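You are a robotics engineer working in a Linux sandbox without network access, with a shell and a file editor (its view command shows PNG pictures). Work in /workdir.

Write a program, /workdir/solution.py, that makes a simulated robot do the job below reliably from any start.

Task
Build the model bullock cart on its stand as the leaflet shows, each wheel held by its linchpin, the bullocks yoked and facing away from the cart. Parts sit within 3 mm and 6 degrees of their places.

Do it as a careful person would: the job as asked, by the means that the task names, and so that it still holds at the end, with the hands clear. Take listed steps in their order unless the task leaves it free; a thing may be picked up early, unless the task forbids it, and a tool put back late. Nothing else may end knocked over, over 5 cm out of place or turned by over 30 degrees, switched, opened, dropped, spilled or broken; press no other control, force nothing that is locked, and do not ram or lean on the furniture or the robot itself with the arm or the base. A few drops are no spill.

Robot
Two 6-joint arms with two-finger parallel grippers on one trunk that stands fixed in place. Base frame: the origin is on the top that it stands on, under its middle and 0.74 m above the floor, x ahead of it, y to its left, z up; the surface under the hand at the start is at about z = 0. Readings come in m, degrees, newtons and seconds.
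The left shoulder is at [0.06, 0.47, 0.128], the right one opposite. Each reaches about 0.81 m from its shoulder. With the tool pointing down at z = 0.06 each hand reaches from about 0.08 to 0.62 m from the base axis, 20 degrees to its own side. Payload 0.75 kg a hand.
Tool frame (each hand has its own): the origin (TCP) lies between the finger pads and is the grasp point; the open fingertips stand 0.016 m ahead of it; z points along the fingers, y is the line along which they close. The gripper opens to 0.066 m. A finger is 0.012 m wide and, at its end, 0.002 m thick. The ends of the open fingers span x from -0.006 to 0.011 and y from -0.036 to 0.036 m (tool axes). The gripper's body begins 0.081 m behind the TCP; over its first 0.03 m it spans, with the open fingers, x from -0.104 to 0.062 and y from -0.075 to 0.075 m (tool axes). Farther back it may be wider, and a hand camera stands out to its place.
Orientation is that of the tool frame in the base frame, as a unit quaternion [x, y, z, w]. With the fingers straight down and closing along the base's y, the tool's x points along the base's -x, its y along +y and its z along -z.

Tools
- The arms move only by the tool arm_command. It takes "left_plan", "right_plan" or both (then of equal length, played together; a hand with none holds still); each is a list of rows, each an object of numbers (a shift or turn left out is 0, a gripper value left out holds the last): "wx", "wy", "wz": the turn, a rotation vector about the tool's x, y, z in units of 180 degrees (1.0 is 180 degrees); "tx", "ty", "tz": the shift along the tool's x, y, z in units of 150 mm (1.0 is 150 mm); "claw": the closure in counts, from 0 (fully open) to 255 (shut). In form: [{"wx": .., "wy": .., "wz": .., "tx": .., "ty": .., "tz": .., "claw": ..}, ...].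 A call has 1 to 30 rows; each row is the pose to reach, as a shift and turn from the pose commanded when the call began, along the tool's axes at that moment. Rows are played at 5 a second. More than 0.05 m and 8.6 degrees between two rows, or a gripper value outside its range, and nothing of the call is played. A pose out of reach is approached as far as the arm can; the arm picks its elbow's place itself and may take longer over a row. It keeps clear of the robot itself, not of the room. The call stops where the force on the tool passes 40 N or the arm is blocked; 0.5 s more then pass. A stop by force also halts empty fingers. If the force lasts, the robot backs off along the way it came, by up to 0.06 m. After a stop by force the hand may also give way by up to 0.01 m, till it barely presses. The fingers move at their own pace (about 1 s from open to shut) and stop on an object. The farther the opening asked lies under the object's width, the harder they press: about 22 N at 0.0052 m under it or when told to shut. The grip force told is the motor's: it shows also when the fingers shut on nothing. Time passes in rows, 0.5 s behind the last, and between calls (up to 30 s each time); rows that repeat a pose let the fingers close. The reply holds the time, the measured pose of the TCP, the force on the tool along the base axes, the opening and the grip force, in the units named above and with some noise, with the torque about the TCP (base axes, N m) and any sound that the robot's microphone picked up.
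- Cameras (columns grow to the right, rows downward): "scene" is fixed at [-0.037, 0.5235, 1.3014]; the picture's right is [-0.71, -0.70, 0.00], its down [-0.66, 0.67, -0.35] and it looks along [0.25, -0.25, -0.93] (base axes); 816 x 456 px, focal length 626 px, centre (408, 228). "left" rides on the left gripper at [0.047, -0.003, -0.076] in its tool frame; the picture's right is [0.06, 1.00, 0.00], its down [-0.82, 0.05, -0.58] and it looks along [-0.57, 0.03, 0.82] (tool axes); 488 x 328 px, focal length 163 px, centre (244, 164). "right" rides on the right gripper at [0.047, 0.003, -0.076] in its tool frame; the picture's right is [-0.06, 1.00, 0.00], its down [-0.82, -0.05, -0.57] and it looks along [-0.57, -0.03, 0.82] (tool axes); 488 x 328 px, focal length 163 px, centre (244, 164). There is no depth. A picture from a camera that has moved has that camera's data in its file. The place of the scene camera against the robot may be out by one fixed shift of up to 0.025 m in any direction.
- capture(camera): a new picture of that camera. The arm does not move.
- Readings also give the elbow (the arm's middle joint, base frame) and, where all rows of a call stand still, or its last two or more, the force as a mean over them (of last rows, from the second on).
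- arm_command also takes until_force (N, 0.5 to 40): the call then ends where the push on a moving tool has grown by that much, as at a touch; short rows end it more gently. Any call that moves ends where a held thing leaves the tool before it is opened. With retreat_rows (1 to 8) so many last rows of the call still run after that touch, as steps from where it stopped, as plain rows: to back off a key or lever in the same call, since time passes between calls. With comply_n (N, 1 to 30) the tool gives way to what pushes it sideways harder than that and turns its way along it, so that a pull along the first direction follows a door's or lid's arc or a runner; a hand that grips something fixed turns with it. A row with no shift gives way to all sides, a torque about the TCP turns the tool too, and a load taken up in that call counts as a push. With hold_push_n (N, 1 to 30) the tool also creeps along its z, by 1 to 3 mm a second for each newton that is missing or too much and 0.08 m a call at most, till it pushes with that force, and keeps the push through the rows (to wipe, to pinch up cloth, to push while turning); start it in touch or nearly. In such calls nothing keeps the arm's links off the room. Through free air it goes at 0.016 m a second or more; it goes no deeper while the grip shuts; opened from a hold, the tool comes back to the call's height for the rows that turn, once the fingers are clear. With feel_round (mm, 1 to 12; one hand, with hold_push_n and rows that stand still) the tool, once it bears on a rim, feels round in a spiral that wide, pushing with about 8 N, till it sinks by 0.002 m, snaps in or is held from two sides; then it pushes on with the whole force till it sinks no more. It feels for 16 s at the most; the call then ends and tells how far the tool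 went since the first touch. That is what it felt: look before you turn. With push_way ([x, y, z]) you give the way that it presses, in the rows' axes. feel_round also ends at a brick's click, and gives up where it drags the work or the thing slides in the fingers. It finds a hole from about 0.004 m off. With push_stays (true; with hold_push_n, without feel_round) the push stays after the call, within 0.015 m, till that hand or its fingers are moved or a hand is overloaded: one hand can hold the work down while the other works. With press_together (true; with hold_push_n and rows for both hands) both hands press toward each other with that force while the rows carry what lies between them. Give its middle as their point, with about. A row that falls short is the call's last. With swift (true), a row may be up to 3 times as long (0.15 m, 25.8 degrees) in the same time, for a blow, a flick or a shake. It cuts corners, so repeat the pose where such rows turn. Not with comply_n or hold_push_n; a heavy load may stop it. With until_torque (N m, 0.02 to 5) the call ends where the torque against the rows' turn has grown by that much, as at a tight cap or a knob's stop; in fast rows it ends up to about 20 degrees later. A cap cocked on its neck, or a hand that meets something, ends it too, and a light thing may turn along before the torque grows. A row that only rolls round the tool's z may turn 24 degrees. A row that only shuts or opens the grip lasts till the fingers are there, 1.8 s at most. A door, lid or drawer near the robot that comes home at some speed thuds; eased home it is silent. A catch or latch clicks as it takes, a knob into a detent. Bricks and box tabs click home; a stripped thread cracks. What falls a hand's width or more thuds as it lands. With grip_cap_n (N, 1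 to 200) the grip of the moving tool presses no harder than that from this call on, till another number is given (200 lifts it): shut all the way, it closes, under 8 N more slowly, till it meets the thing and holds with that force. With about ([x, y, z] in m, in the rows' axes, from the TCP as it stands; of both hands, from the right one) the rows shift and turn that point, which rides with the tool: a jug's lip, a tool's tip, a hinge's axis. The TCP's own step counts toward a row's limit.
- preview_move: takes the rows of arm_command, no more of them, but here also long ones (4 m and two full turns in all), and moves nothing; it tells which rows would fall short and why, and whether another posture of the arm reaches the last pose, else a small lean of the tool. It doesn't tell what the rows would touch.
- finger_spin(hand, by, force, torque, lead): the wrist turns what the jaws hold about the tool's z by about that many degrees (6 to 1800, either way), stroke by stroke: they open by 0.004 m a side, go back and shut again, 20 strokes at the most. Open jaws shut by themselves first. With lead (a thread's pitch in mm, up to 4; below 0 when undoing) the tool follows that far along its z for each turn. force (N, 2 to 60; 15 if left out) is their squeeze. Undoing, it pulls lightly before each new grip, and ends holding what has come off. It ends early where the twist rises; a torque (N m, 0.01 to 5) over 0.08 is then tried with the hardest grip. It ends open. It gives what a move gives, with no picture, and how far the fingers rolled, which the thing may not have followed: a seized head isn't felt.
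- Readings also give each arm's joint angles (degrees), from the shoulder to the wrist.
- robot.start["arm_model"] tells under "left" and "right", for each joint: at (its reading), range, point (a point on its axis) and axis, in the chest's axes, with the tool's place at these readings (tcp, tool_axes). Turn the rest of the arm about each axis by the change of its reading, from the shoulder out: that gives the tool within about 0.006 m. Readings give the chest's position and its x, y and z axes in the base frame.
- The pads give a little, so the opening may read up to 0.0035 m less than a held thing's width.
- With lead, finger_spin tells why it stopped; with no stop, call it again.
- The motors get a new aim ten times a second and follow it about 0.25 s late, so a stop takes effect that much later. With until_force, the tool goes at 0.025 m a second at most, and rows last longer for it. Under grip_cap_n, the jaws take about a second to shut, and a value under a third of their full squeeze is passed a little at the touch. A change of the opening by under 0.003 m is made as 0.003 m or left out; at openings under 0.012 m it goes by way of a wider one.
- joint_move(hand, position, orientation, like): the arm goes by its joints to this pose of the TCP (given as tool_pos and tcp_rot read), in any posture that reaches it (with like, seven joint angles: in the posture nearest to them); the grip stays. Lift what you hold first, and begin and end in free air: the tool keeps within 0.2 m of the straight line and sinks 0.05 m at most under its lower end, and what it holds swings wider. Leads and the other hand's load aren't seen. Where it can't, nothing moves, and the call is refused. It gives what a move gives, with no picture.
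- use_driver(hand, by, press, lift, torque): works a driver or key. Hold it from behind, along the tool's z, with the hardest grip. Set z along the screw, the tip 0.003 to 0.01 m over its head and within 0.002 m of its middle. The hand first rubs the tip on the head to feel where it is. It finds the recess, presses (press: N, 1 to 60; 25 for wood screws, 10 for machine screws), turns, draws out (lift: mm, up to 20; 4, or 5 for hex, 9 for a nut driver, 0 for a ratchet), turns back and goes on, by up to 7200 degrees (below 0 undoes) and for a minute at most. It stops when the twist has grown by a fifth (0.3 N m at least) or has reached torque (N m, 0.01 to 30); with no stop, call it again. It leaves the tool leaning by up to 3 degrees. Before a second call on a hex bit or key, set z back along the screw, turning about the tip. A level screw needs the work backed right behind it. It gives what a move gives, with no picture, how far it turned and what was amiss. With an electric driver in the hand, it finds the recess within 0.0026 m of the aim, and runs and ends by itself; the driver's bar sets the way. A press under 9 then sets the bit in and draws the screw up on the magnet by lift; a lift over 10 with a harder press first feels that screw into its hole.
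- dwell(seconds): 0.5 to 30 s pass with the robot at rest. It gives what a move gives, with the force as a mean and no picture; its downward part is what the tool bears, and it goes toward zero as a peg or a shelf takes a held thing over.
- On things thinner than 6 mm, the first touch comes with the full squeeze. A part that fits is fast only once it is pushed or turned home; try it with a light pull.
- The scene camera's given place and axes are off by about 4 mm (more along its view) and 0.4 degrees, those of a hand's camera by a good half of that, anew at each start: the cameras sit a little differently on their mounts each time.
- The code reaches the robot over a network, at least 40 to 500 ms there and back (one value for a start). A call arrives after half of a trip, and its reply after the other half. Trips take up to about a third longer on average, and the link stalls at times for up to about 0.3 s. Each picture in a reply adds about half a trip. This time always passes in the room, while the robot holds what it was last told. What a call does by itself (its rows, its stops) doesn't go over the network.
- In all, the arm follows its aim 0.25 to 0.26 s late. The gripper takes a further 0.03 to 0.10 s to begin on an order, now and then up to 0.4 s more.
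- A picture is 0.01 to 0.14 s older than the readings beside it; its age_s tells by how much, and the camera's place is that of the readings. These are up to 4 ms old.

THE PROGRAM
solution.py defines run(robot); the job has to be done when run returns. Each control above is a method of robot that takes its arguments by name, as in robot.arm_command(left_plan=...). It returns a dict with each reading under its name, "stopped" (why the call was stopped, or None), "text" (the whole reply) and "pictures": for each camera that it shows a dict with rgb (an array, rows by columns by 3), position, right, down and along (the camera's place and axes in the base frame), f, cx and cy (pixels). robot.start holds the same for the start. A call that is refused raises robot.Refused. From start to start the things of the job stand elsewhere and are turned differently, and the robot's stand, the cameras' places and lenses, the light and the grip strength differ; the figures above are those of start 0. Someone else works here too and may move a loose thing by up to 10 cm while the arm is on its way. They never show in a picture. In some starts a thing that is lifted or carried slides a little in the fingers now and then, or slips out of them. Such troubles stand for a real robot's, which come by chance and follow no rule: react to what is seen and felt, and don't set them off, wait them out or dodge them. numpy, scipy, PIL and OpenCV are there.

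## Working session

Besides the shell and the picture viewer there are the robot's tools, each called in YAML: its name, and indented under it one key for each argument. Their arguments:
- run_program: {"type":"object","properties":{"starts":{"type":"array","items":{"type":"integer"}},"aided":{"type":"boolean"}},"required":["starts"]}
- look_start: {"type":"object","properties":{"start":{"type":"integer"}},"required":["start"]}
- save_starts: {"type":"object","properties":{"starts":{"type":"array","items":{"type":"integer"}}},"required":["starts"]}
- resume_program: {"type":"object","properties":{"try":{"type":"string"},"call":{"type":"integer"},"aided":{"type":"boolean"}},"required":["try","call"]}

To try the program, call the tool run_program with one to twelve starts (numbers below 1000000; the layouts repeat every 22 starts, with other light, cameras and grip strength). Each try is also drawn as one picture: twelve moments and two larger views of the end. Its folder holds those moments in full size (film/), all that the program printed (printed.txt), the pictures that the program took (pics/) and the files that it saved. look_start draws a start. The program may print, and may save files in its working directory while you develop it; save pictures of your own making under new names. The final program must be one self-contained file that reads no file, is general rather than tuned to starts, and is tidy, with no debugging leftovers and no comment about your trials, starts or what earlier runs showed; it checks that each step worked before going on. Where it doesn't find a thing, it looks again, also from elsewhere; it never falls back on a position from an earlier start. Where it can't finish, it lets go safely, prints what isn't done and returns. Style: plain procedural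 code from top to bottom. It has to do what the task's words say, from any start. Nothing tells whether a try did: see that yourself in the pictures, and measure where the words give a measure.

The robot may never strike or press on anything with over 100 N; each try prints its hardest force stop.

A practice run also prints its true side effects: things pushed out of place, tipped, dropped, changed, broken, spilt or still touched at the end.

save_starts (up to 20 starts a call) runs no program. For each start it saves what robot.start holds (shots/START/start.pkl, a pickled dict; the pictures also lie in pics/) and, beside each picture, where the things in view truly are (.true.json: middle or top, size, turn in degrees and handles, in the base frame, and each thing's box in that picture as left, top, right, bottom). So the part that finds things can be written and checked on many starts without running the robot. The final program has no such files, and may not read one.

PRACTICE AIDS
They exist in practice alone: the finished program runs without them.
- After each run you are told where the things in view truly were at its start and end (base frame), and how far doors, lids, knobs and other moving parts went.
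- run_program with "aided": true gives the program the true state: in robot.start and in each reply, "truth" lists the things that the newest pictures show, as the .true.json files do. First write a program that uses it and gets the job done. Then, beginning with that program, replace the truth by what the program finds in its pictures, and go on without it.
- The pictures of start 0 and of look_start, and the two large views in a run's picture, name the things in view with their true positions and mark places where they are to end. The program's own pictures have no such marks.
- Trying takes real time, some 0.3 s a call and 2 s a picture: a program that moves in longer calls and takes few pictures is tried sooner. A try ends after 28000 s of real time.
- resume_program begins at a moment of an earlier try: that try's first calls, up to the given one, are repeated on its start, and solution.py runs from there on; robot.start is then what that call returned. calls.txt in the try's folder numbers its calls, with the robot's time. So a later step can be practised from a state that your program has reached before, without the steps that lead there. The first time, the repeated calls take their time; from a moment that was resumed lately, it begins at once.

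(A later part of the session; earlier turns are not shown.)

```bash
cd /workdir; cat src/p7_planning.py src/p8_actions.py
```

```text
# ---------------------------------------------------------------- the parts and how they may be held


def grips(point, closing, toward, width, leans, depth, cost=0.0, spare=14):
    """Ways to pinch a point, so far behind the fingertips, with the tool leaning about the closing line."""
    found = []
    for lean, s in itertools.product(leans, SIDES):
        ahead = apply(turn(closing, lean * DEG), toward)
        axes = np.c_[np.cross(s * closing, ahead), s * closing, ahead]
        tool = frame(np.array(point) * MM, axes) @ frame((depth * Z - TIP) * MM)
        found.append(Record(tool=tool, width=width * MM, spare=spare * MM, cost=cost))
    return found


def opening(grip):
    return min(grip.width + grip.spare, FULL_GAP)


ROUND = [turn(Z, angle * DEG) for angle in range(0, 360, 15)]
HALF_TURN = [frame(), turn(Z, np.pi)]
UP, OVER = (0, 0, 0), (90, 0, 0)
LEANS = range(-60, 61, 15)

# twins: turns after which a part looks the same. rests: turns (degrees) in which it may lie.
# feet: points that enter its seat first. depth: how far they go in. tolerance: how well they are aimed.
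# hover: from how far above the seat it is lowered. All in millimetres.
KINDS = {
    "wheel": Record(
        twins=ROUND + [turn(Y, np.pi) @ spin for spin in ROUND], rests=[UP, OVER],
        feet=[(0, 0, 0)], depth=35.5, tolerance=0.7, hover=0,
        grips=grips((0, 36.5, 0), Z, -Y, 5.2, [0], 23.5, 0, 17) + grips((0, 0, 7), Y, -Z, 20.5, [0], 3, 1.5, 10)),
    "pin": Record(
        twins=ROUND, rests=[UP, OVER], feet=[(0, 0, 0)], depth=12.5, tolerance=0.3, hover=38,
        grips=grips((0, 0, 29), Y, -Z, 11.5, [0, 15, 30], 6, 0, 10) + grips((0, 0, 29), Y, -Z, 11.5, [45, 55], 3, 0.5, 9)
        + grips((0, 0, 29), Y, -Z, 11.5, [70, 90, 105], 3, 0.3, 8) + grips((0, 0, 14), Y, -Z, 5.5, [70, 90, 110], 3.5, 0.5, 8)
        + [grip for x in (-2.5, 0, 2.5) for grip in grips((x, 0, 18.5), Z, Y, 37, [0], 3, 1.0 + abs(x) / 8, 10)]),
    "bullock": Record(
        twins=[frame()], rests=[UP, OVER, (-90, 0, 0)], feet=[(-30, 0, 0), (30, 0, 0)], depth=8, tolerance=0.27, hover=15,
        grips=grips((-8, 0, 52), Y, -Z, 25.5, LEANS, 6) + grips((10, 0, 52), Y, -Z, 23, [0, 15, 30, 45, 60], 5, 0.7)
        + grips((-18, 0, 52), Y, -Z, 23, [0, -15, -30, -45, -60], 5, 0.7)
        + [grip for s in SIDES for grip in grips((-8, 0, 52), unit(Y + 0.25 * s * Z), unit(0.25 * s * Y - Z), 26,
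                                                 range(-30, 31, 15), 8, 0.8)
           + grips((-8, 0, 52), Z, s * Y, 33, [-20, 0, 20], 5, 1.5) + grips((0, 0, 4), X, s * Y, 59, [0], 4, 2)]),
    "bed": Record(
        twins=[frame()], rests=[UP, (180, 0, 0)], feet=[(x, 0, 0) for x in PEGS_X], depth=11.5, tolerance=0.45, hover=22,
        grips=grips((-14, 0, 7), Y, -Z, 56, LEANS, 5) + grips((25, 0, 7), Y, -Z, 11.8, [0, 30, 60], 5, 1.5)
        + grips((-45, 0, 5), Y, Z, 56, [0], 4, 1)),
    "rail": Record(
        twins=HALF_TURN, rests=[UP, OVER], feet=[(-42, 0, 0), (42, 0, 0)], depth=8, tolerance=0.27, hover=15,
        grips=[grip for x in (0, 13, 26, 38) for grip in grips((x, 0, 40), Y, -Z, 4.7, LEANS, 9, x / 50)]
        + [grip for x in (-25, 25) for grip in grips((x, 0, 21.4), Z, Y, 42.5, [0], 1, 1, 10)]),
    "doll": Record(
        twins=ROUND, rests=[UP, OVER], feet=[(0, 0, 0)], depth=8, tolerance=0.5, hover=15,
        grips=grips((0, 0, 21), Y, -Z, 14, [0, 15, 30, 45, 60], 4) + grips((0, 0, 18), Y, -Z, 14, [75, 90], 3.5, 0.3)
        + grips((0, 0, 7), Y, -Z, 14, [90, 110], 3.5, 0.5)),
    "yoke": Record(
        twins=HALF_TURN + [frame(10 * MM * Z) @ turn(axis, np.pi) for axis in (X, Y)], rests=[UP, (0, 90, 0)],
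        feet=[(0, 0, 0)], depth=14, tolerance=0.45, hover=15,
        grips=grips((0, 0, 6), X, -Z, 13, [0, 15, 30, 45], 4) + grips((0, 25, 6), X, -Z, 13, LEANS, 4, 0.5)
        + grips((0, 30, 5), Z, X, 10, [-30, 0, 30], 4, 1)),
}


def new_part(name, kind, form, base, place, way=Z):
    """A part with its seat on a base; way is the direction in which it would come off."""
    part = new_thing(name, form, KINDS[kind].twins, KINDS[kind].rests)
    part.kind, part.base, part.way, part.done, part.tries = KINDS[kind], base, way, False, 0
    part.seat = frame(np.array(place) * MM) @ turn(X, np.pi / 2 if kind == "wheel" else 0)
    part.feet, part.depth, part.tolerance = np.array(part.kind.feet) * MM, part.kind.depth * MM, part.kind.tolerance * MM
    part.blind = np.array([blindness(part, grip) for grip in part.kind.grips])
    return part


def blindness(part, grip):
    """A cost for a grip with which the hand's own camera cannot tell where the part's feet are."""
    arm = world.arms[0]
    view = inv(grip.tool @ arm.camera.pose)
    slope = outline(arm.lens, part.form, view, [(hand_shape(grip.width), inv(arm.camera.pose))]).slope
    carry = adjoint(grip.tool @ frame(TIP * MM))
    doubt = inv(inv(carry @ SLIPPED @ carry.T) + slope.T @ slope / (1 + len(slope) / 50))
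    feet = [adjoint(frame(-foot))[:2] for foot in part.feet]
    return 0.8 * np.log1p(max(np.trace(foot @ doubt @ foot.T) for foot in feet) ** 0.5 / part.tolerance)


def list_things():
    """The things of the job; the parts come in the leaflet's order."""
    stand, world.leaflet = new_thing("stand", STAND), new_thing("leaflet", LEAFLET)
    world.landmarks = [stand, new_thing("first board", BOARD, HALF_TURN), new_thing("second board", BOARD, HALF_TURN)]
    sides = (("left", 1), ("right", -1))
    parts = [new_part(side + " wheel", "wheel", WHEEL, stand, (AXLE_X, 44.3 * s, AXLE_Z), s * Y) for side, s in sides]
    parts += [new_part(side + " linchpin", "pin", PIN, stand, (AXLE_X, PIN_Y * s, 50.5)) for side, s in sides]
    parts += [new_part(coat + " bullock", "bullock", bullock(coat), stand, (72, y, 8))
              for coat, y in (("white", -32), ("black", 32))]
    bed = new_part("bed", "bed", BED, stand, (0, 0, 68))
    parts += [bed] + [new_part(side + " rail", "rail", RAIL, bed, (-75, 22 * s, 4)) for side, s in sides]
    parts += [new_part("doll", "doll", DOLL, bed, (-14, 0, 4)), new_part("yoke", "yoke", YOKE, bed, (YOKE_X, 0, 12))]
    world.stand, world.bed, world.parts = stand, bed, parts


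def nearest_seat(part):
    pose, seats = relative(part.base, part)[0], part.seat @ part.twins
    return seats[(seats[:, :3, :3] * pose[:3, :3]).sum((1, 2)).argmax()]


def misfit(part):
    """How far a part is out of its seat along its way and across it, and by what angle it is turned."""
    pose, seat = relative(part.base, part)[0], nearest_seat(part)
    off = apply(pose, part.form.middle) - apply(seat, part.form.middle)
    turned = to_twist(inv(seat) @ pose)[3:]
    out = off @ part.way
    return out, norm(off - out * part.way), norm(turned[:2] if len(part.twins) >= len(ROUND) else turned)


def is_seated(part):
    out, across, angle = misfit(part)
    return abs(out) < 2.2 * MM and across < 2.2 * MM and angle < max(4.8 * DEG, 3 * MM / part.form.radius)


def is_on_axle(part):
    out, across, _ = misfit(part)
    return part.way[2] == 0 and abs(out) < part.depth - 3 * MM and across < 4 * MM


# ---------------------------------------------------------------- planning

STAND_OFF, LET_GO, PASS_COST = 18 * MM, 7 * MM, 2.5


def crowding(clear, least):
    """A cost for balls that are close to something; infinite if one is closer than least."""
    cost = np.log1p(np.exp(-np.maximum(clear, 0) / (1.5 * MM)).sum(-1) / 4)
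    return np.where(clear.min(-1) < least, np.inf, cost)


def cheapest(costs, count):
    return np.argsort(costs)[:min(count, np.isfinite(costs).sum())]


def reach_costs(arm, tree, tools, gap, way):
    """For each of some tool poses, what it costs to have the hand there and to leave along a way."""
    cover, costs = hand_balls(gap), np.full(len(tools), np.inf)
    rough = np.maximum(strain(arm, tools), strain(arm, frame(way) @ tools)) + 1 + tools[:, 2, 2]
    best = cheapest(rough, 300)
    best = best[cheapest(rough[best] + crowding(clearances(tree, tools[best], cover[::7]), 0.5 * MM), 10)]
    costs[best] = rough[best]
    for part, least, weight in ((0, 0.5 * MM, 1), (0.2, 1 * MM, 0.4), (0.5, 1.2 * MM, 0.4), (1, 1.2 * MM, 0.4)):
        best = best[np.isfinite(costs[best])]
        costs[best] += weight * crowding(clearances(tree, frame(way * part) @ tools[best], cover), least)
    return costs


def seat_costs(arm, part, grip, tree):
    base = place_of(part.base)
    way = base[:3, :3] @ part.way * (part.depth + STAND_OFF)
    return grip.cost + reach_costs(arm, tree, base @ part.seat @ part.twins @ grip.tool, grip.width + LET_GO, way)


@lru_cache(200)
def pass_costs(kind, give):
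    """For each grip and twin, what it costs to take a part from a hand that has the grip give."""
    tree = cKDTree(hand_balls(give.width + LET_GO)[:, :3])
    costs = np.full((len(kind.grips), len(kind.twins)), np.inf)
    for row, take in zip(costs, kind.grips):
        tools = inv(give.tool) @ np.array(kind.twins) @ take.tool
        apart = tools[:, 2, 2] < np.cos(55 * DEG)
        if apart.any():
            clear = clearances(tree, tools[apart], hand_balls(opening(take))[::2], -9)
            clear[:, -len(PALM_BALLS) // 2:] -= 12 * MM
            row[apart] = PASS_COST + take.cost + crowding(clear, 2.5 * MM) + 0.3 * abs(tools[apart, 2, 2] + 0.2)
    return costs


def costs_to_finish(part, passes):
    """For each arm and grip, the cost of seating the part after at most so many hand-overs."""
    tree, grips = obstacles(part), part.kind.grips
    costs = {arm: part.blind + [seat_costs(arm, part, grip, tree).min() for grip in grips] for arm in world.arms}
    for _ in range(passes):
        steps = np.array([pass_costs(part.kind, give).min(1) for give in grips])
        costs = {arm: np.minimum(costs[arm], (steps + costs[arm.other]).min(1)) for arm in world.arms}
    return costs


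def vary(costs, part):
    """After failures, the choice is left more and more to chance."""
    return costs + world.chance.uniform(0, min(0.5 * part.tries, 2), np.shape(costs))


def grip_like(grip, tool):
    return Record(tool=tool, width=grip.width, spare=grip.spare, cost=grip.cost)


def pick_options(arm, part, grip, skews, tree, way):
    """The costs of a grip on each twin, true or a little askew; the part turns to fit as the fingers shut."""
    most, pivot = min(12 * DEG, 4 * MM / grip.width), frame((TIP - 3 * Z) * MM)
    turns = world.chance.uniform(-1, 1, (1 + skews, 3)) * (most, 8 * DEG, most)
    turns[0] = 0
    tools = np.vstack([part.twins @ grip.tool @ pivot @ from_twist(np.r_[0, 0, 0, t]) @ inv(pivot) for t in turns])
    costs = reach_costs(arm, tree, place_of(part) @ tools, opening(grip), way) + grip.cost
    costs = vary(costs + np.repeat(norm(turns, axis=1), len(part.twins)) / (12 * DEG), part)
    return [(costs[k], grip_like(grip, tools[k])) for k in cheapest(costs, 10)]


def plan_pick(part, way):
    """The arm and the grip with which to take a part that lies still."""
    tree = obstacles()
    for passes, skews, limit in ((0, 0, PASS_COST + 2), (2, 12, np.inf)):
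        finish = costs_to_finish(part, passes)
        options = [(cost + min(finish[arm][g], 15), arm, option, g, cost)
                   for arm in world.arms for g, grip in enumerate(part.kind.grips)
                   for cost, option in pick_options(arm, part, grip, skews, tree, way)]
        for k, (cost, arm, grip, g, own) in enumerate(sorted(options, key=lambda option: option[0])[:150]):
            inward = (SHOULDER[arm.side] - middle_of(part)) * (1, 1, 0)
            tool = frame(3 * MM * unit(inward)) @ place_of(part) @ grip.tool
            if cost < limit and (norm(inward) > 0.21 or allowed(arm, tool, opening(grip))):
                note("plan", part.name, arm.side, g, "rank", k, len(options), own, cost, passes, tool[:3, 2])
                return arm, grip
    raise Setback("no way to take the " + part.name)


def grip_of(arm):
    return Record(tool=inv(arm.held.pose), width=arm.gap + 0.7 * MM, cost=0)


def plan_held(arm, part):
    """Either the pose in which to seat a held part, or else the grip with which the other hand is to take it."""
    grip = grip_of(arm)
    seats = vary(seat_costs(arm, part, grip, obstacles()) + blindness(part, grip), part)
    if seats.min() > PASS_COST + 2:
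        passes = vary(pass_costs(part.kind, grip) + costs_to_finish(part, 2)[arm.other][:, None], part)
        g, t = np.unravel_index(passes.argmin(), passes.shape)
        note("held", seats.min(), passes.min(), g, t)
        if passes.min() < seats.min():
            return None, grip_like(part.kind.grips[g], part.twins[t] @ part.kind.grips[g].tool)
    if np.isinf(seats.min()):
        raise Setback("no way to seat the " + part.name)
    note("seat", arm.side, seats.min(), (place_of(part.base) @ part.seat @ part.twins[seats.argmin()] @ grip.tool)[:3, 2])
    return part.seat @ part.twins[seats.argmin()], None


def meeting_places(giver, part, grip):
    """Poses of a held part, the best first, at which the other hand can take it with a grip."""
    count = 20000
    poses = np.tile(frame(), (count, 1, 1))
    poses[:, :3, :3] = Rotation.random(count, random_state=world.chance).as_matrix()
    poses[:, :3, 3] = world.chance.uniform((0.24, -0.08, 0.14), (0.38, 0.08, 0.22), (count, 3))
    gives, takes = poses @ inv(part.pose), poses @ grip.tool
    facing = (takes[:, 1, 2] - gives[:, 1, 2]) * np.sign(SHOULDER[giver.side][1])
    costs = strain(giver, gives) + strain(giver.other, takes) - facing + 0.5 * (gives[:, 2, 2] + takes[:, 2, 2])
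    costs += 0.1 * abs(joints_at(giver.side, gives) - giver.joints).max(1)
    best, tree = cheapest(costs, 60), obstacles()
    clear = np.minimum(room(tree, gives[best], load_balls(giver), 0.05),
                       room(tree, takes[best], hand_balls(opening(grip)), 0.05))
    return poses[best[clear > 20 * MM]]


def resting_places(arm, part):
    """Tool poses, the best first, that would leave a held part lying on a free place on a board."""
    chance, tree, poses = world.chance, obstacles(), []
    for _ in range(3000):
        spot = apply(place_of(chance.choice(world.landmarks[1:])), np.r_[chance.uniform(-0.08, 0.08, 2), 0.017])
        poses.append(frame(spot) @ turn(Z, chance.uniform(0, 7)) @ chance.choice(part.rests) @ chance.choice(part.twins))
    poses = np.array(poses)
    poses = poses[room(tree, frame(22 * MM * Z) @ poses, part.cover[::9]) > 20 * MM]
    tools = poses @ inv(part.pose)
    return tools[cheapest(reach_costs(arm, tree, tools, arm.gap + LET_GO, 30 * MM * Z), 3)]


# ---------------------------------------------------------------- taking, passing and seating a part

FINGERTIPS = np.array([TIP]) * MM


def lose(arm):
    part, arm.held = arm.held, None
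    attach(part, None)
    part.known = False


def watch(arm, size, watcher=None):
    """Measures how the part lies in the hand, with the hand's own camera and perhaps the other's."""
    part = arm.held
    if arm.gap < 0.8 * MM:
        lose(arm)
        raise Setback("the %s has slipped out of the fingers" % part.name)
    disturb(part, size)
    before = part.pose
    seen = any([look(camera, part) for camera in (watcher, arm) if camera])
    slid = to_twist(frame(-TIP * MM) @ part.pose @ inv(before) @ frame(TIP * MM)) * U6
    if norm(slid[:3]) > 2 or norm(slid[3:]) > 5: note("SLID", part.name, slid, -place_of(arm)[2, :3])
    return seen


def confirm(body):
    """Makes sure of where a thing is, and looks for it if it is not where it was."""
    if not (body.known and (inspect(body) or inspect(body))):
        say("looking for", body.name)
        find(body, [])
        inspect(body)


def close_on(arm, part, grip, way):
    """Brings the open hand in along a way to a grip on the part, and shuts it."""
    def tool(out):
        return frame(way * out) @ place_of(part) @ grip.tool

    set_gap(arm, opening(grip))
    travel(arm, tool(1.3))
    if look(arm, part) is False:
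        raise Setback("the %s is not where it was" % part.name)
    try:
        settle(arm, line_between(arm, tool(1.3), tool(0.8)), FINGERTIPS, 0.6, 1.5 * MM, 3)
        if look(arm, part) is False:
            raise Setback("the %s is not where it was" % part.name)
        for _ in range(3):
            line = line_between(arm, tool(0.9), tool(0))
            if off_line(arm, line, FINGERTIPS, 0.8) < 1.1 * MM:
                break
            settle(arm, line, FINGERTIPS, 0.8, 0.7 * MM, 5)
            look(arm, part)
        note("at grip", to_twist(inv(tool(0)) @ place_of(arm)) * U6)
        set_gap(arm, 0)
        note("gap", arm.gap / MM, grip.width / MM)
        if not max(grip.width - 5 * MM, 1 * MM) < arm.gap < grip.width + 3 * MM:
            set_gap(arm, opening(grip))
            raise Setback("the fingers missed the " + part.name)
    except Setback:
        shift(arm, way)
        disturb(part, 1)
        raise
    attach(part, arm)
    arm.held = part


def let_go(arm, way):
    """Opens the fingers a little and draws them off along a way; upward, at first by the shoulder alone."""
    set_gap(arm, arm.gap + LET_GO + 1 * MM)
    arm.held = None
    if unit(way)[2] > 0.99:
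        follow(arm, arm.joints - np.outer((0, 5, 10, 14), dip(arm, place_of(arm))))
    shift(arm, way)


def set_down(arm):
    """Lays what a hand holds on a free place, to be found again later."""
    park(arm.other)
    for tool in resting_places(arm, arm.held):
        if travel_to_any(arm, [frame(25 * MM * Z) @ tool]):
            follow(arm, line_between(arm, place_of(arm), tool))
            break
    lose(arm)
    let_go(arm, 30 * MM * Z)


def pick(part):
    way = Z * 28 * MM
    arm, grip = plan_pick(part, way)
    park(arm.other)
    close_on(arm, part, grip, way)
    if is_on_axle(part):
        part.goal = nearest_seat(part)
        push_home(arm, part, line_between(arm, place_of(arm), tool_for(part, -1 * MM), 2.5 * MM), None)
        release(arm, part, None)
    else:
        shift(arm, way)
        watch(arm, 1.2)
        note("lifted", to_twist(inv(grip.tool) @ inv(part.pose)) * U6, arm.gap / MM)


def hand_over(giver, part, grip):
    taker, places = giver.other, meeting_places(giver, part, grip)
    if not len(places):
        raise Setback("no place to pass the " + part.name)
    park(taker)
    travel(giver, places[0] @ inv(part.pose))
    watch(giver, 0.5)
    inspect(part)
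    close_on(taker, part, grip, -(places[0] @ grip.tool)[:3, 2] * 25 * MM)
    let_go(giver, -place_of(giver)[:3, 2] * 35 * MM)
    watch(taker, 1.2, giver)
    note("passed", to_twist(inv(grip.tool) @ inv(part.pose)) * U6, taker.gap / MM)


def tool_for(part, out):
    """The pose of the hand that holds a part when that is so far out of its seat."""
    return place_of(part.base) @ frame(part.way * out) @ part.goal @ inv(part.pose)


def show(arm, part):
    """Holds a part out in the open, where the other hand's camera measures how it lies in the fingers."""
    seated = tool_for(part, 0)
    about = frame(-apply(seated @ part.pose, part.form.middle))
    tools = frame((0.3, 0.17 * SHOULDER[arm.side][1], 0.18)) @ np.array(ROUND) @ about @ seated
    costs = strain(arm, tools) + 0.4 * abs(joints_at(arm.side, tools) - joints_at(arm.side, seated)).max(1)
    park(arm.other)
    travel_to_any(arm, tools[cheapest(costs, 4)])
    watch(arm, 0.5)
    seen = 0
    for _ in range(4):
        if inspect(part):
            seen += 1
        else:
            watch(arm, 2.5)
        note("shown", seen, vagueness(part, arm, part.feet) / MM)
        if seen and vagueness(part, arm, part.feet) < part.tolerance * (0.7 + 0.3 * seen):
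            break
    park(arm.other)
    if not seen:
        raise Setback("the %s cannot be made out in the hand" % part.name)


def way_in(arm, part, spare):
    """Lines of readings: one that ends just before the seat, and one on from there a little way into it."""
    if part.way[2] == 0:
        before = tool_for(part, part.depth + (3 + spare) * MM)
        return (line_between(arm, tool_for(part, part.depth + STAND_OFF), before, 3 * MM),
                line_between(arm, before, tool_for(part, part.depth - 13 * MM), 2.5 * MM))
    # Going down by the shoulder alone leaves the other joints where they have settled.
    tool = tool_for(part, part.depth - 0.7 * MM)
    rim, down = readings_for(arm, tool), dip(arm, tool)
    heights = np.r_[part.kind.hover, np.arange(part.kind.hover - 5, -1, -3.3) + 5][:-1]
    return rim - np.outer(np.r_[heights, 5] + spare, down), rim + np.outer((-4, -2, 0, 1.5, 3), down)


def aim(arm, part, watcher):
    """Brings a part to rest just before its seat. Gives the line on which it is to go in."""
    for attempt in range(6):
        watch(arm, 0.05, watcher)
        before, inside = way_in(arm, part, 0 if attempt else 4)
        feet, doubt = apply(part.pose, part.feet), vagueness(part, arm, part.feet)
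        note("aim", off_line(arm, before, feet, 0.1) / MM, "doubt", doubt / MM, vagueness(part, part.base, part.feet) / MM, np.array(misfit(part)) * U6[1:4])
        if max(world.stand.misses, part.base.misses) > 1:
            raise Setback("the %s is not where it was" % part.base.name)
        if part.misses > 2 or doubt > 0.5 * MM + 1.5 * part.tolerance:
            raise Setback("the %s has shifted in the fingers" % part.name)
        if attempt == 5 or attempt and off_line(arm, before, feet, 0.1) < part.tolerance * (1 + 0.25 * attempt):
            return inside
        settle(arm, before, feet, 0.1, part.tolerance * (1 if attempt else 3))


def jog(part):
    """Allows for a touch having moved the stand and the part's base."""
    disturb(world.stand, 0.4)
    if part.base is world.bed:
        disturb(world.bed, 0.4)


def push_home(arm, part, line, watcher):
    """Moves a part along a line, and on into its seat for as long as it follows. Gives how far out it stays."""
    before = min(misfit(part)[0], part.depth)
    for overshoot in (0, 1, 2, 2):
        follow(arm, line)
        jog(part)
        watch(arm, 0.4, watcher)
        out = misfit(part)[0]
        note("entered", np.array(misfit(part)) * U6[1:4], "hand", to_twist(inv(tool_for(part, 0)) @ place_of(arm)) * U6)
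        if out < 1.5 * MM or out > before - 1.3 * MM and (part.way[2] or out > part.depth / 2):
            break
        before, end = out, 0.5 * MM if part.way[2] else -overshoot * MM
        line = line_between(arm, place_of(arm), tool_for(part, end), 2.5 * MM)
    return out


def check(part, seen=False):
    """Looks at a part until it is clear whether it sits in its place."""
    for _ in range(3):
        if seen and is_seated(part) and vagueness(part, part.base, [part.form.middle]) < 0.6 * MM:
            break
        seen = inspect(part)
        note("inspected", seen, np.array(misfit(part)) * U6[1:4], vagueness(part, part.base, [part.form.middle]) / MM)
    part.done = bool(seen) and is_seated(part)


def release(arm, part, watcher):
    attach(part, part.base)
    sink = np.r_[part.way * misfit(part)[0], 0, 0, 0]
    let_go(arm, Z * 20 * MM)
    jog(part)
    disturb(part, 0.6)
    loosen(part, own_doubt(part, np.outer(sink, sink), place_of(part.base)))
    seen = any([look(camera, part) for camera in (arm, watcher) if camera])
    note("released", seen, np.array(misfit(part)) * U6[1:4], vagueness(part, part.base, [part.form.middle]) / MM)
    check(part, seen)
    if not part.done:
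        raise Setback("the %s is not in its place" % part.name)


def seat(arm, part, goal):
    part.goal = goal
    show(arm, part)
    travel(arm, tool_for(part, part.depth + STAND_OFF))
    watch(arm, 0.1)
    arm.bound_for = [tool_for(part, part.depth * k) for k in (0, 0.5, 1)]
    views = good_views(arm.other, part, (0.12, 0.2), arm.bound_for[-1] @ inv(place_of(arm)))
    watcher = arm.other if travel_to_any(arm.other, views) else None
    arm.bound_for = []
    checkpoint("standoff")
    for attempt in range(3):
        # After a miss the aim is scattered a little, in case it has a steady error.
        scatter = 0.15 * MM * min(attempt + part.tries, 4)
        part.goal = frame(np.cross(part.way, world.chance.normal(size=3)) * scatter) @ goal
        out = push_home(arm, part, aim(arm, part, watcher), watcher)
        if out < 0.53 * part.depth:
            return release(arm, part, watcher)
        say("miss", part.name, out / MM)
        shift(arm, place_of(part.base)[:3, :3] @ part.way * (part.depth + 10 * MM - out))
        jog(part)
        disturb(part, 0.2)
    raise Setback("the %s does not go in" % part.name)
```

```bash
cd /workdir; cat runs/021_start10/notes.txt | cut -c1-220; cat w/v.py; cat w/rp.py
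```

```text
[50] identify stand True [8.38 8.18 7.85 6.53 6.2  6.25 7.48 7.48] [304.34 194.63  38.86]
[50] identify first board True [5.21 6.16 4.87 3.48 4.19 4.57 1.29 3.44 3.12 5.6  2.81 2.68] [351.93 -66.23   6.81]
[50] identify second board True [5.17 5.92 4.74 2.25 4.09 3.29 1.01 3.41 3.11 3.82 2.86 2.73] [352.48 -66.13   6.85]
[50] identify bed True [6.95 7.15 6.95 6.98 7.52] [356.95  14.06  34.48]
[50] identify white bullock True [4.09 4.39 3.91 1.34 3.17] [397.88 369.91  47.45]
[50] identify black bullock True [2.1  1.79 0.44 0.54 1.82] [424.34 -51.21  47.3 ]
[50] identify yoke True [3.69 3.64 0.56 1.64 2.92] [ 272.29 -116.61   26.65]
[50] identify left rail True [3.87 3.7  2.14 2.37 0.99] [ 421.   -111.02   26.69]
[50] identify right rail True [4.02 2.95 1.74 2.88 1.74] [ 422.23 -166.29   25.51]
[50] identify left wheel True [2.86 2.35 1.85 3.25] [406.15 449.54  43.73]
[50] identify right wheel True [3.35 1.95 2.41 2.56] [405.81 524.52  43.11]
[50] identify doll True [2.2  2.37 1.14 1.93] [265.45 400.1   25.43]
[50] identify left linchpin True [0.61 0.32 0.76] [174.07 567.26   6.44]
[50] identify right linchpin True [0.86 0.51] [174.53 567.02   7.63]
[50] CHECKPOINT 50 survey real 346
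[50] views left left wheel 45 45 24.94 (np.float64(0.12009975124224179), np.float64(0.18009975124224178))
[52]  pic22 l left wheel n228 s0.89 m0.65 e3.4 x1 
[52] plan left wheel left 0 rank 0 8 0.70 1.36 0 [ 0.    0.01 -1.  ]
[55]  pic23 l left wheel n125 s0.97 m0.81 e3.9 x5 
[56] settle 0 1.39 [ 0.2   0.21 -0.15 -0.17 -0.13 -0.18] [ 1.  1.  1.  1. -1.  0.]
[57]  pic24 l left wheel n132 s0.96 m0.83 e4.3 x0 
[58] settle 0 1.14 [ 0.03 -0.14  0.02  0.01  0.26 -0.13] [ 1.  1.  1.  1. -1.  0.]
[59] settle 1 0.39 [-0.03 -0.03  0.01  0.15  0.05 -0.25] [ 0.  1.  1.  0. -1.  0.]
[60]  pic25 l left wheel n160 s0.99 m0.82 e4.5 x0 
[60] at grip [ 0.08  0.34 -0.16 -0.14  0.12 -0.18]
[61] gap 4.60 5.20
[63]  pic26 l left wheel n143 s0.97 m0.80 e4.1 x0 
[63] lifted [ 0.24 -0.03 -0.26 -0.05 -0.75 -0.14] 4.60
[63] CHECKPOINT 63 left wheel real 358
[63] seat left 0.61 [ 0.01 -0.   -1.  ]
[65]  pic27 l left wheel n145 s0.98 m0.72 e3.2 x0 
[65] views right left wheel 28 28 22.36 (np.float64(0.12009975124224179), np.float64(0.18009975124224178))
[67]  pic28 r left wheel n290 s0.91 m0.74 e5.5 x10 
[67] shown 1 0.21
[71]  pic29 l left wheel n146 s1.00 m0.73 e3.3 x0 
[71] views right left wheel 1 1 7.62 (0.12, 0.2)
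[73] CHECKPOINT 73 standoff real 372
[74]  pic30 r left wheel n105 s0.90 m0.72 e2.8 x3 
[75]  pic31 l left wheel n145 s0.99 m0.71 e3.1 x0 
[75] aim 3.95 doubt 0.25 0.27 [53.05  3.69  0.38]
[76] settle 0 1.47 [ 0.1   0.05  0.16 -0.15  0.07 -0.  ] [-1.  1. -1.  0.  1. -1.]
[77]  pic32 r left wheel n104 s0.93 m0.75 e2.9 x0 
[78]  pic33 l left wheel n143 s0.98 m0.71 e3.1 x0 
[78] aim 1.42 doubt 0.23 0.23 [43.1   1.42  0.17]
[79] settle 0 0.64 [ 0.33 -0.08  0.15 -0.21 -0.23  0.5 ] [-1.  1. -1.  1.  0. -1.]
[80]  pic34 r left wheel n103 s0.91 m0.74 e2.9 x0 
[81]  pic35 l left wheel n145 s0.99 m0.76 e3.6 x0 
[81] aim 0.59 doubt 0.22 0.21 [39.1   0.57  0.24]
[83]  pic36 r left wheel n100 s0.89 m0.72 e2.6 x0 
[84]  pic37 l left wheel n140 s0.96 m0.74 e3.4 x1 
[84] entered [21.28  0.35  0.14] hand [-0.12 21.35 -0.08  0.14 -0.41  0.02]
[86]  pic38 r left wheel n89 s0.90 m0.70 e2.2 x0 
[87]  pic39 l left wheel n143 s0.98 m0.73 e3.2 x0 
[87] entered [-0.14  0.24  0.24] hand [ 0.07 -0.25 -0.17 -0.23  0.17 -0.07]
[91]  pic40 l left wheel n195 s0.94 m0.68 e3.3 x0 
[92]  pic41 r left wheel n112 s0.90 m0.76 e3.4 x1 
[92] released True [-0.19  0.94  0.32] 0.21
# v.py run idx,idx,a-b [size] [cols] [name to zoom on|-] 
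import sys; sys.path.insert(0,'/workdir/dev')
from lib import *
run=sorted(glob.glob(f'/workdir/runs/{sys.argv[1]}*'))[-1]; L=pickle.load(open(run+'/log.pkl','rb'))
I=[]
for s in sys.argv[2].split(','):
    I+=list(range(int(s.split('-')[0]),int(s.split('-')[1])+1)) if '-' in s else [int(s)]
size=float(sys.argv[3]) if len(sys.argv)>3 else 1; cols=int(sys.argv[4]) if len(sys.argv)>4 else 3; name=sys.argv[5] if len(sys.argv)>5 else '-'; bare=len(sys.argv)>6
ims=[]
for i in I:
    if i>=len(L): continue
    e=L[i]; p=Record(rgb=e['rgb']); F=e['fits']
    if name=='-': ims.append(draw(p,[] if bare else F,size,text=f"{i} {e['side'][0]} "+' '.join(f.name[:6]+('' if f.ok else '!') for f in F)))
    else:
        C=[f for f in F if name in f.name]
        if C: ims.append(zoom(p,[] if bare else F,int(size),f"{i} {e['side'][0]} "+C[-1].text,pad=22,centre=C[-1:]))
tile(ims,cols)
import sys; sys.path.insert(0,'/workdir/dev')
from harness import *
import harness
def boot():
    lib.renew_command=lambda a:None
    set_up(Record(start=pickle.load(open('/workdir/shots/0/start.pkl','rb')))); list_things()
    return {b.name:b for b in world.bodies}
def load(run): return pickle.load(open(sorted(glob.glob(f'/workdir/runs/{run}*'))[-1]+'/log.pkl','rb'))
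def pic_at(L,i,B,state=True):
    e=L[i]
    if state: restore(e['state'])
    p=as_picture(B[e['side']],dict(rgb=e['rgb'],f=e['f'],cx=e['centre'][0]+.5,cy=e['centre'][1]+.5)); p.n=len(LOG); LOG.append(dict(fits=[])); return p
if __name__=='__main__':
    B=boot(); L=load(sys.argv[1]); b=B[sys.argv[3]]; ims=[]
    for i in map(int,sys.argv[2].split(',')):
        p=pic_at(L,i,B); p0=b.pose.copy(); t=time.time(); ok=see(p,b); C=frame((TIP-5*Z)*MM)
        print(i,ok,to_twist(inv(C)@b.pose@inv(p0)@C)*U6,'%.1fs'%(time.time()-t)); ims.append(zoom(p,LOG[-1]['fits'][-1:],330,pad=22))
    tile(ims,5)
```

```bash
cd /workdir; grep identify runs/021_start0/notes.txt | cut -c1-160 | head -40; echo; grep identify runs/021_start4/notes.txt | cut -c1-160 | head -40; ls runs/021_start10 runs/021_start10/film
```

```text
[50] identify stand True [7.82 7.83 7.25 7.53 6.83 4.7  5.77 5.57 5.25 8.25 6.11 5.25] [328.46 199.12  38.81]
[50] identify first board True [7.34 6.36 7.36 7.12 4.54 5.61 4.95 2.65 3.53 3.15 1.42 2.24] [346.75 450.83   6.48]
[50] identify second board True [7.42 6.32 7.29 7.13 3.93 4.43 4.87 2.99 3.56 3.18 1.46 0.49] [346.59 450.88   6.62]
[50] identify bed True [8.29 6.67 8.28 6.09 6.7 ] [354.02  41.18  34.72]
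[50] identify white bullock True [2.9  1.38 2.51 1.34 2.35] [398.55 371.36  46.69]
[50] identify black bullock True [ 1.79  1.03  0.35  1.48 -0.33] [419.72 -25.54  47.59]
[50] identify yoke True [ 2.95 -0.28  4.03  1.53  0.25] [265.27 -86.62  27.49]
[50] identify left rail True [2.48 1.39 4.68 2.76 1.67] [ 415.19 -140.09   25.59]
[50] identify right rail True [3.97 1.73 0.93 3.42 0.52] [416.39 -85.21  25.85]
[50] identify left wheel True [2.54 1.24 1.38 3.49 2.95] [406.56 451.15  42.23]
[50] identify right wheel True [1.52 1.47 0.71 0.05 3.26] [406.85 526.03  41.43]
[50] identify doll True [2.3  1.72 2.18] [184.01 405.01  19.87]
[50] identify left linchpin True [2.32 1.75 2.27] [266.95 471.66  22.04]
[50] identify right linchpin False [0.3] [ 481.55 -276.42   15.31]
[54] identify right linchpin False [0.19 0.21] [ 470.82 -273.65   25.52]
[56] identify right linchpin False [ 0.19 -0.08  0.35] [ 471.07 -273.55   25.22]
[58] identify right linchpin False [ 0.27  0.13 -0.07  0.35] [ 471.17 -273.6    25.25]
[60] identify right linchpin False [ 0.27  0.13 -0.07  0.35] [ 471.17 -273.6    25.25]
[62] identify right linchpin False [ 0.27  0.13 -0.07  0.35 -0.46] [ 471.17 -273.6    25.25]
[64] identify right linchpin False [ 0.27  0.13 -0.07  0.35 -0.46] [ 471.17 -273.6    25.25]
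[68] identify right linchpin False [ 0.27  0.13 -0.07  0.35 -0.46] [ 471.17 -273.6    25.25]
[70] identify right linchpin False [ 0.27  0.13 -0.07  0.35 -0.46] [ 471.17 -273.6    25.25]
[72] identify right linchpin False [ 0.27  0.13 -0.07  0.35 -0.46] [ 471.17 -273.6    25.25]
[74] identify right linchpin False [ 0.27  0.13 -0.07  0.35 -0.46] [ 471.17 -273.6    25.25]
[76] identify right linchpin False [ 0.27  0.13 -0.07  0.35 -0.46] [ 471.17 -273.6    25.25]
[78] identify right linchpin False [ 0.27  0.13 -0.07  0.35 -0.46] [ 471.17 -273.6    25.25]
[80] identify right linchpin False [ 0.27  0.13 -0.07  0.35 -0.46] [ 471.17 -273.6    25.25]
[82] identify right linchpin False [ 0.27  0.13 -0.07  0.35 -0.46] [ 471.17 -273.6    25.25]
[84] identify right linchpin False [ 0.27  0.13 -0.07  0.35 -0.46] [ 471.17 -273.6    25.25]
[86] identify right linchpin False [ 0.27  0.13 -0.07  0.35 -0.46] [ 471.17 -273.6    25.25]
[90] identify right linchpin False [ 0.27  0.13 -0.07  0.43  0.3 ] [ 471.25 -273.63   25.09]
[92] identify right linchpin False [ 0.27  0.13 -0.07  0.43  0.3 ] [ 471.25 -273.63   25.09]
[94] identify right linchpin False [ 0.27  0.13 -0.07  0.43  0.3 ] [ 471.25 -273.63   25.09]
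[96] identify right linchpin False [ 0.32 -0.33 -0.35 -0.19 -0.3 ] [ 482.05 -276.56   15.23]
[100] identify right linchpin False [ 0.25  0.2  -0.03 -0.01  0.29] [ 470.93 -273.43   24.72]
[102] identify right linchpin False [ 0.25  0.2  -0.03 -0.01  0.29] [ 470.93 -273.43   24.72]
[104] identify right linchpin False [ 0.25  0.2  -0.03 -0.01  0.29] [ 470.93 -273.43   24.72]
[106] identify right linchpin False [ 0.25  0.2  -0.03 -0.01  0.29] [ 470.93 -273.43   24.72]
[108] identify right linchpin False [ 0.25  0.2  -0.03 -0.01  0.29] [ 470.93 -273.43   24.72]
[110] identify right linchpin False [ 0.25  0.2  -0.03 -0.01  0.29] [ 470.93 -273.43   24.72]

[50] identify stand True [6.92 4.95 7.09 7.24 2.73 7.17 5.14 3.24 5.92 4.82 6.34 2.94] [336.45 189.06  38.75]
[50] identify first board True [7.14 4.74 6.9  5.5  5.88 3.17 3.37 4.82 2.4  3.87 0.64 4.83] [331.89 -63.42   6.6 ]
[50] identify second board True [6.9  4.69 7.13 5.48 5.79 3.17 3.38 4.82 1.3  3.87 1.92 4.85] [331.8  -63.32   6.65]
[50] identify bed True [6.04 7.37 8.32 6.43 6.78] [333.31  16.81  33.99]
[50] identify white bullock True [1.14 1.75 1.69 0.41 0.76] [389.33 370.23  45.67]
[50] identify black bullock True [0.73 1.64 1.16 1.04 2.15] [403.13 -46.17  46.32]
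[50] identify yoke True [1.56 3.71 3.15 2.74 3.05] [ 253.36 -116.01   26.11]
[50] identify left rail True [4.76 3.18 1.97 2.19 3.92] [ 404.48 -159.55   26.15]
[50] identify right rail True [2.76 2.42 2.91 3.3  1.99] [ 403.09 -105.4    25.12]
[50] identify left wheel True [1.72 2.   1.67 0.85 2.33] [396.14 450.24  42.64]
[50] identify right wheel True [2.46 0.82 1.81] [395.66 525.38  42.05]
[50] identify doll True [1.37 1.8 ] [184.75 543.28  20.76]
[50] identify left linchpin False [ 0.65 -0.53] [ 472.13 -287.74   16.58]
[54] identify left linchpin False [-1.] [ 472.13 -287.74   16.58]
[56] identify left linchpin False [ 0.31 -0.07 -1.03] [280.54 597.83   4.36]
[60] identify left linchpin False [ 0.31  0.23 -0.77 -0.41] [281.32 597.13   8.65]
[62] identify left linchpin False [ 0.37  0.42  0.17 -0.94 -0.41] [281.2  597.09   8.27]
[64] identify left linchpin False [-1.] [281.2  597.09   8.27]
[66] identify left linchpin False [ 0.37  0.3   0.04 -1.16  0.32] [281.34 597.63   6.53]
[68] identify left linchpin False [ 0.31  0.39  0.44 -0.   -1.21] [281.39 597.64   7.22]
[70] identify left linchpin False [ 0.31  0.39  0.44 -0.   -1.21] [281.39 597.64   7.22]
[72] identify left linchpin False [ 0.31  0.39  0.44 -0.   -1.21] [281.39 597.64   7.22]
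[74] identify left linchpin False [ 0.31  0.39  0.44 -0.   -1.21] [281.39 597.64   7.22]
[76] identify left linchpin False [ 0.31  0.39  0.44 -0.   -1.21] [281.39 597.64   7.22]
[78] identify left linchpin False [ 0.31  0.39  0.44 -0.   -1.21] [281.39 597.64   7.22]
[80] identify left linchpin False [ 0.31  0.39  0.44 -0.   -1.21] [281.39 597.64   7.22]
[82] identify left linchpin False [ 0.31  0.39  0.44 -0.   -1.21] [281.39 597.64   7.22]
[86] identify left linchpin False [ 0.31  0.39  0.44 -0.   -1.21] [281.39 597.64   7.22]
[88] identify left linchpin False [ 0.31  0.39  0.44 -0.   -1.21] [281.39 597.64   7.22]
[90] identify left linchpin False [ 0.31  0.39  0.44 -0.   -1.21] [281.39 597.64   7.22]
[92] identify left linchpin False [ 0.31  0.39  0.44 -0.   -1.21] [281.39 597.64   7.22]
[96] identify left linchpin False [ 0.31  0.39  0.44 -0.   -1.2 ] [281.39 597.64   7.22]
[98] identify left linchpin False [-1.] [281.39 597.64   7.22]
[100] identify left linchpin False [ 0.21  0.25  0.01  0.04 -1.07] [281.73 597.43   7.66]
[102] identify left linchpin False [-1.] [281.73 597.43   7.66]
[104] identify left linchpin False [-1.] [281.73 597.43   7.66]
[106] identify left linchpin False [-1.] [281.73 597.43   7.66]
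[108] identify left linchpin False [-1.] [281.73 597.43   7.66]
[110] identify left linchpin False [ 0.21  0.25  0.01  0.04 -1.07] [281.73 597.43   7.66]
[112] identify left linchpin False [ 0.21  0.25  0.01  0.04 -1.07] [281.73 597.43   7.66]
runs/021_start10:
calls.txt
cp50.pkl
cp63.pkl
cp73.pkl
film
film.png
log.pkl
notes.txt
pics
printed.txt
solution.py

runs/021_start10/film:
00_0s.png
01_12s.png
02_23s.png
03_30s.png
04_43s.png
05_54s.png
06_96s.png
07_112s.png
08_127s.png
09_135s.png
10_150s.png
11_162s.png
```

```bash
cd /workdir; export OMP_NUM_THREADS=1; python3 w/v.py 021_start0 0-21 0.7 5 - bare; cat w/d1.py
```

```text
# offline survey replay without truth
import sys; sys.path.insert(0,'/workdir/w')
from rp import *
def corners_err(b,pose,T):
    cs=b.form.corners[::len(b.form.corners)//8]
    return min([norm(apply(pose@tw,cs)-apply(t,cs),axis=1).max() for tw in b.twins for t in T]+[9])/MM
for run in sys.argv[1:]:
    B=boot(); L=load(run); P=[]; TR={}
    for e in L[:20]:
        for t in e['truth'] or []:
            if t['name'] in NAMES and not any(norm(np.array(t['centre'])-u['centre'])<.012 for u in TR.setdefault(t['name'],[])) and len(TR[t['name']])<len(NAMES[t['name']]): TR[t['name']].append(t)
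    for i in range(0,13):
        for a in world.arms: d=L[i]['state']['bodies'][a.name]; set_joints(a,d['joints']); a.gap=float(d['gap']); a.form=hand_shape(a.gap)
        p=pic_at(L,i,B,False); p.i=i
        if i in(0,1,7,12): see(p,p.arm,(0,))
        if i not in(7,12): P.append(p)
    order=[b for b in world.things if b.name!='leaflet']; order=order[:3]+sorted(order[3:],key=lambda b:-b.form.radius); ims=[]
    for b in order:
        T=[truth_pose(t) for k,v in NAMES.items() if b.name in v for t in TR.get(k,[])]; tries=[]
        def log_try(b,g,fits):
            A=truth_pose(TR['cart stand'][0])@inv(place_of(world.stand)) if b is not world.stand else frame()
            g.fit.picture=g.picture; tries.append((sum(map(evidence,fits)),corners_err(b,A@place_of(b),T),fits))
        lib.log_try=log_try; t0=time.time(); ok=identify(b,P); tries.sort(key=lambda t:-t[0])
        e=tries[0][1] if tries else 99; lim=25 if b is world.stand else 9
        rival=[t for t in tries if (t[1]<lim)!=(e<lim)]
        if not ok or e>lim or (rival and rival[0][0]>.8*tries[0][0]) or b is world.stand:
            print(run[9:],b.name,'ok' if ok else 'NO','%.0fs'%(time.time()-t0),*['| ev %.0f e %.1f'%t[:2]+' '+' '.join('%d:%.2f'%(f.picture.i,f.merit) for f in t[2]) for t in tries[:1]+rival[:1]],flush=True)
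            if tries and (not ok or e>lim): ims+=[zoom(f.picture,[f.edges],200,f'{run[9:]} {f.picture.i} {b.name[-6:]} {f.merit:.2f}',pad=12) for f in tries[0][2][:3]]
    pickle.dump(ims,open(f'/workdir/w/ims_{run[9:]}.pkl','wb'))
```

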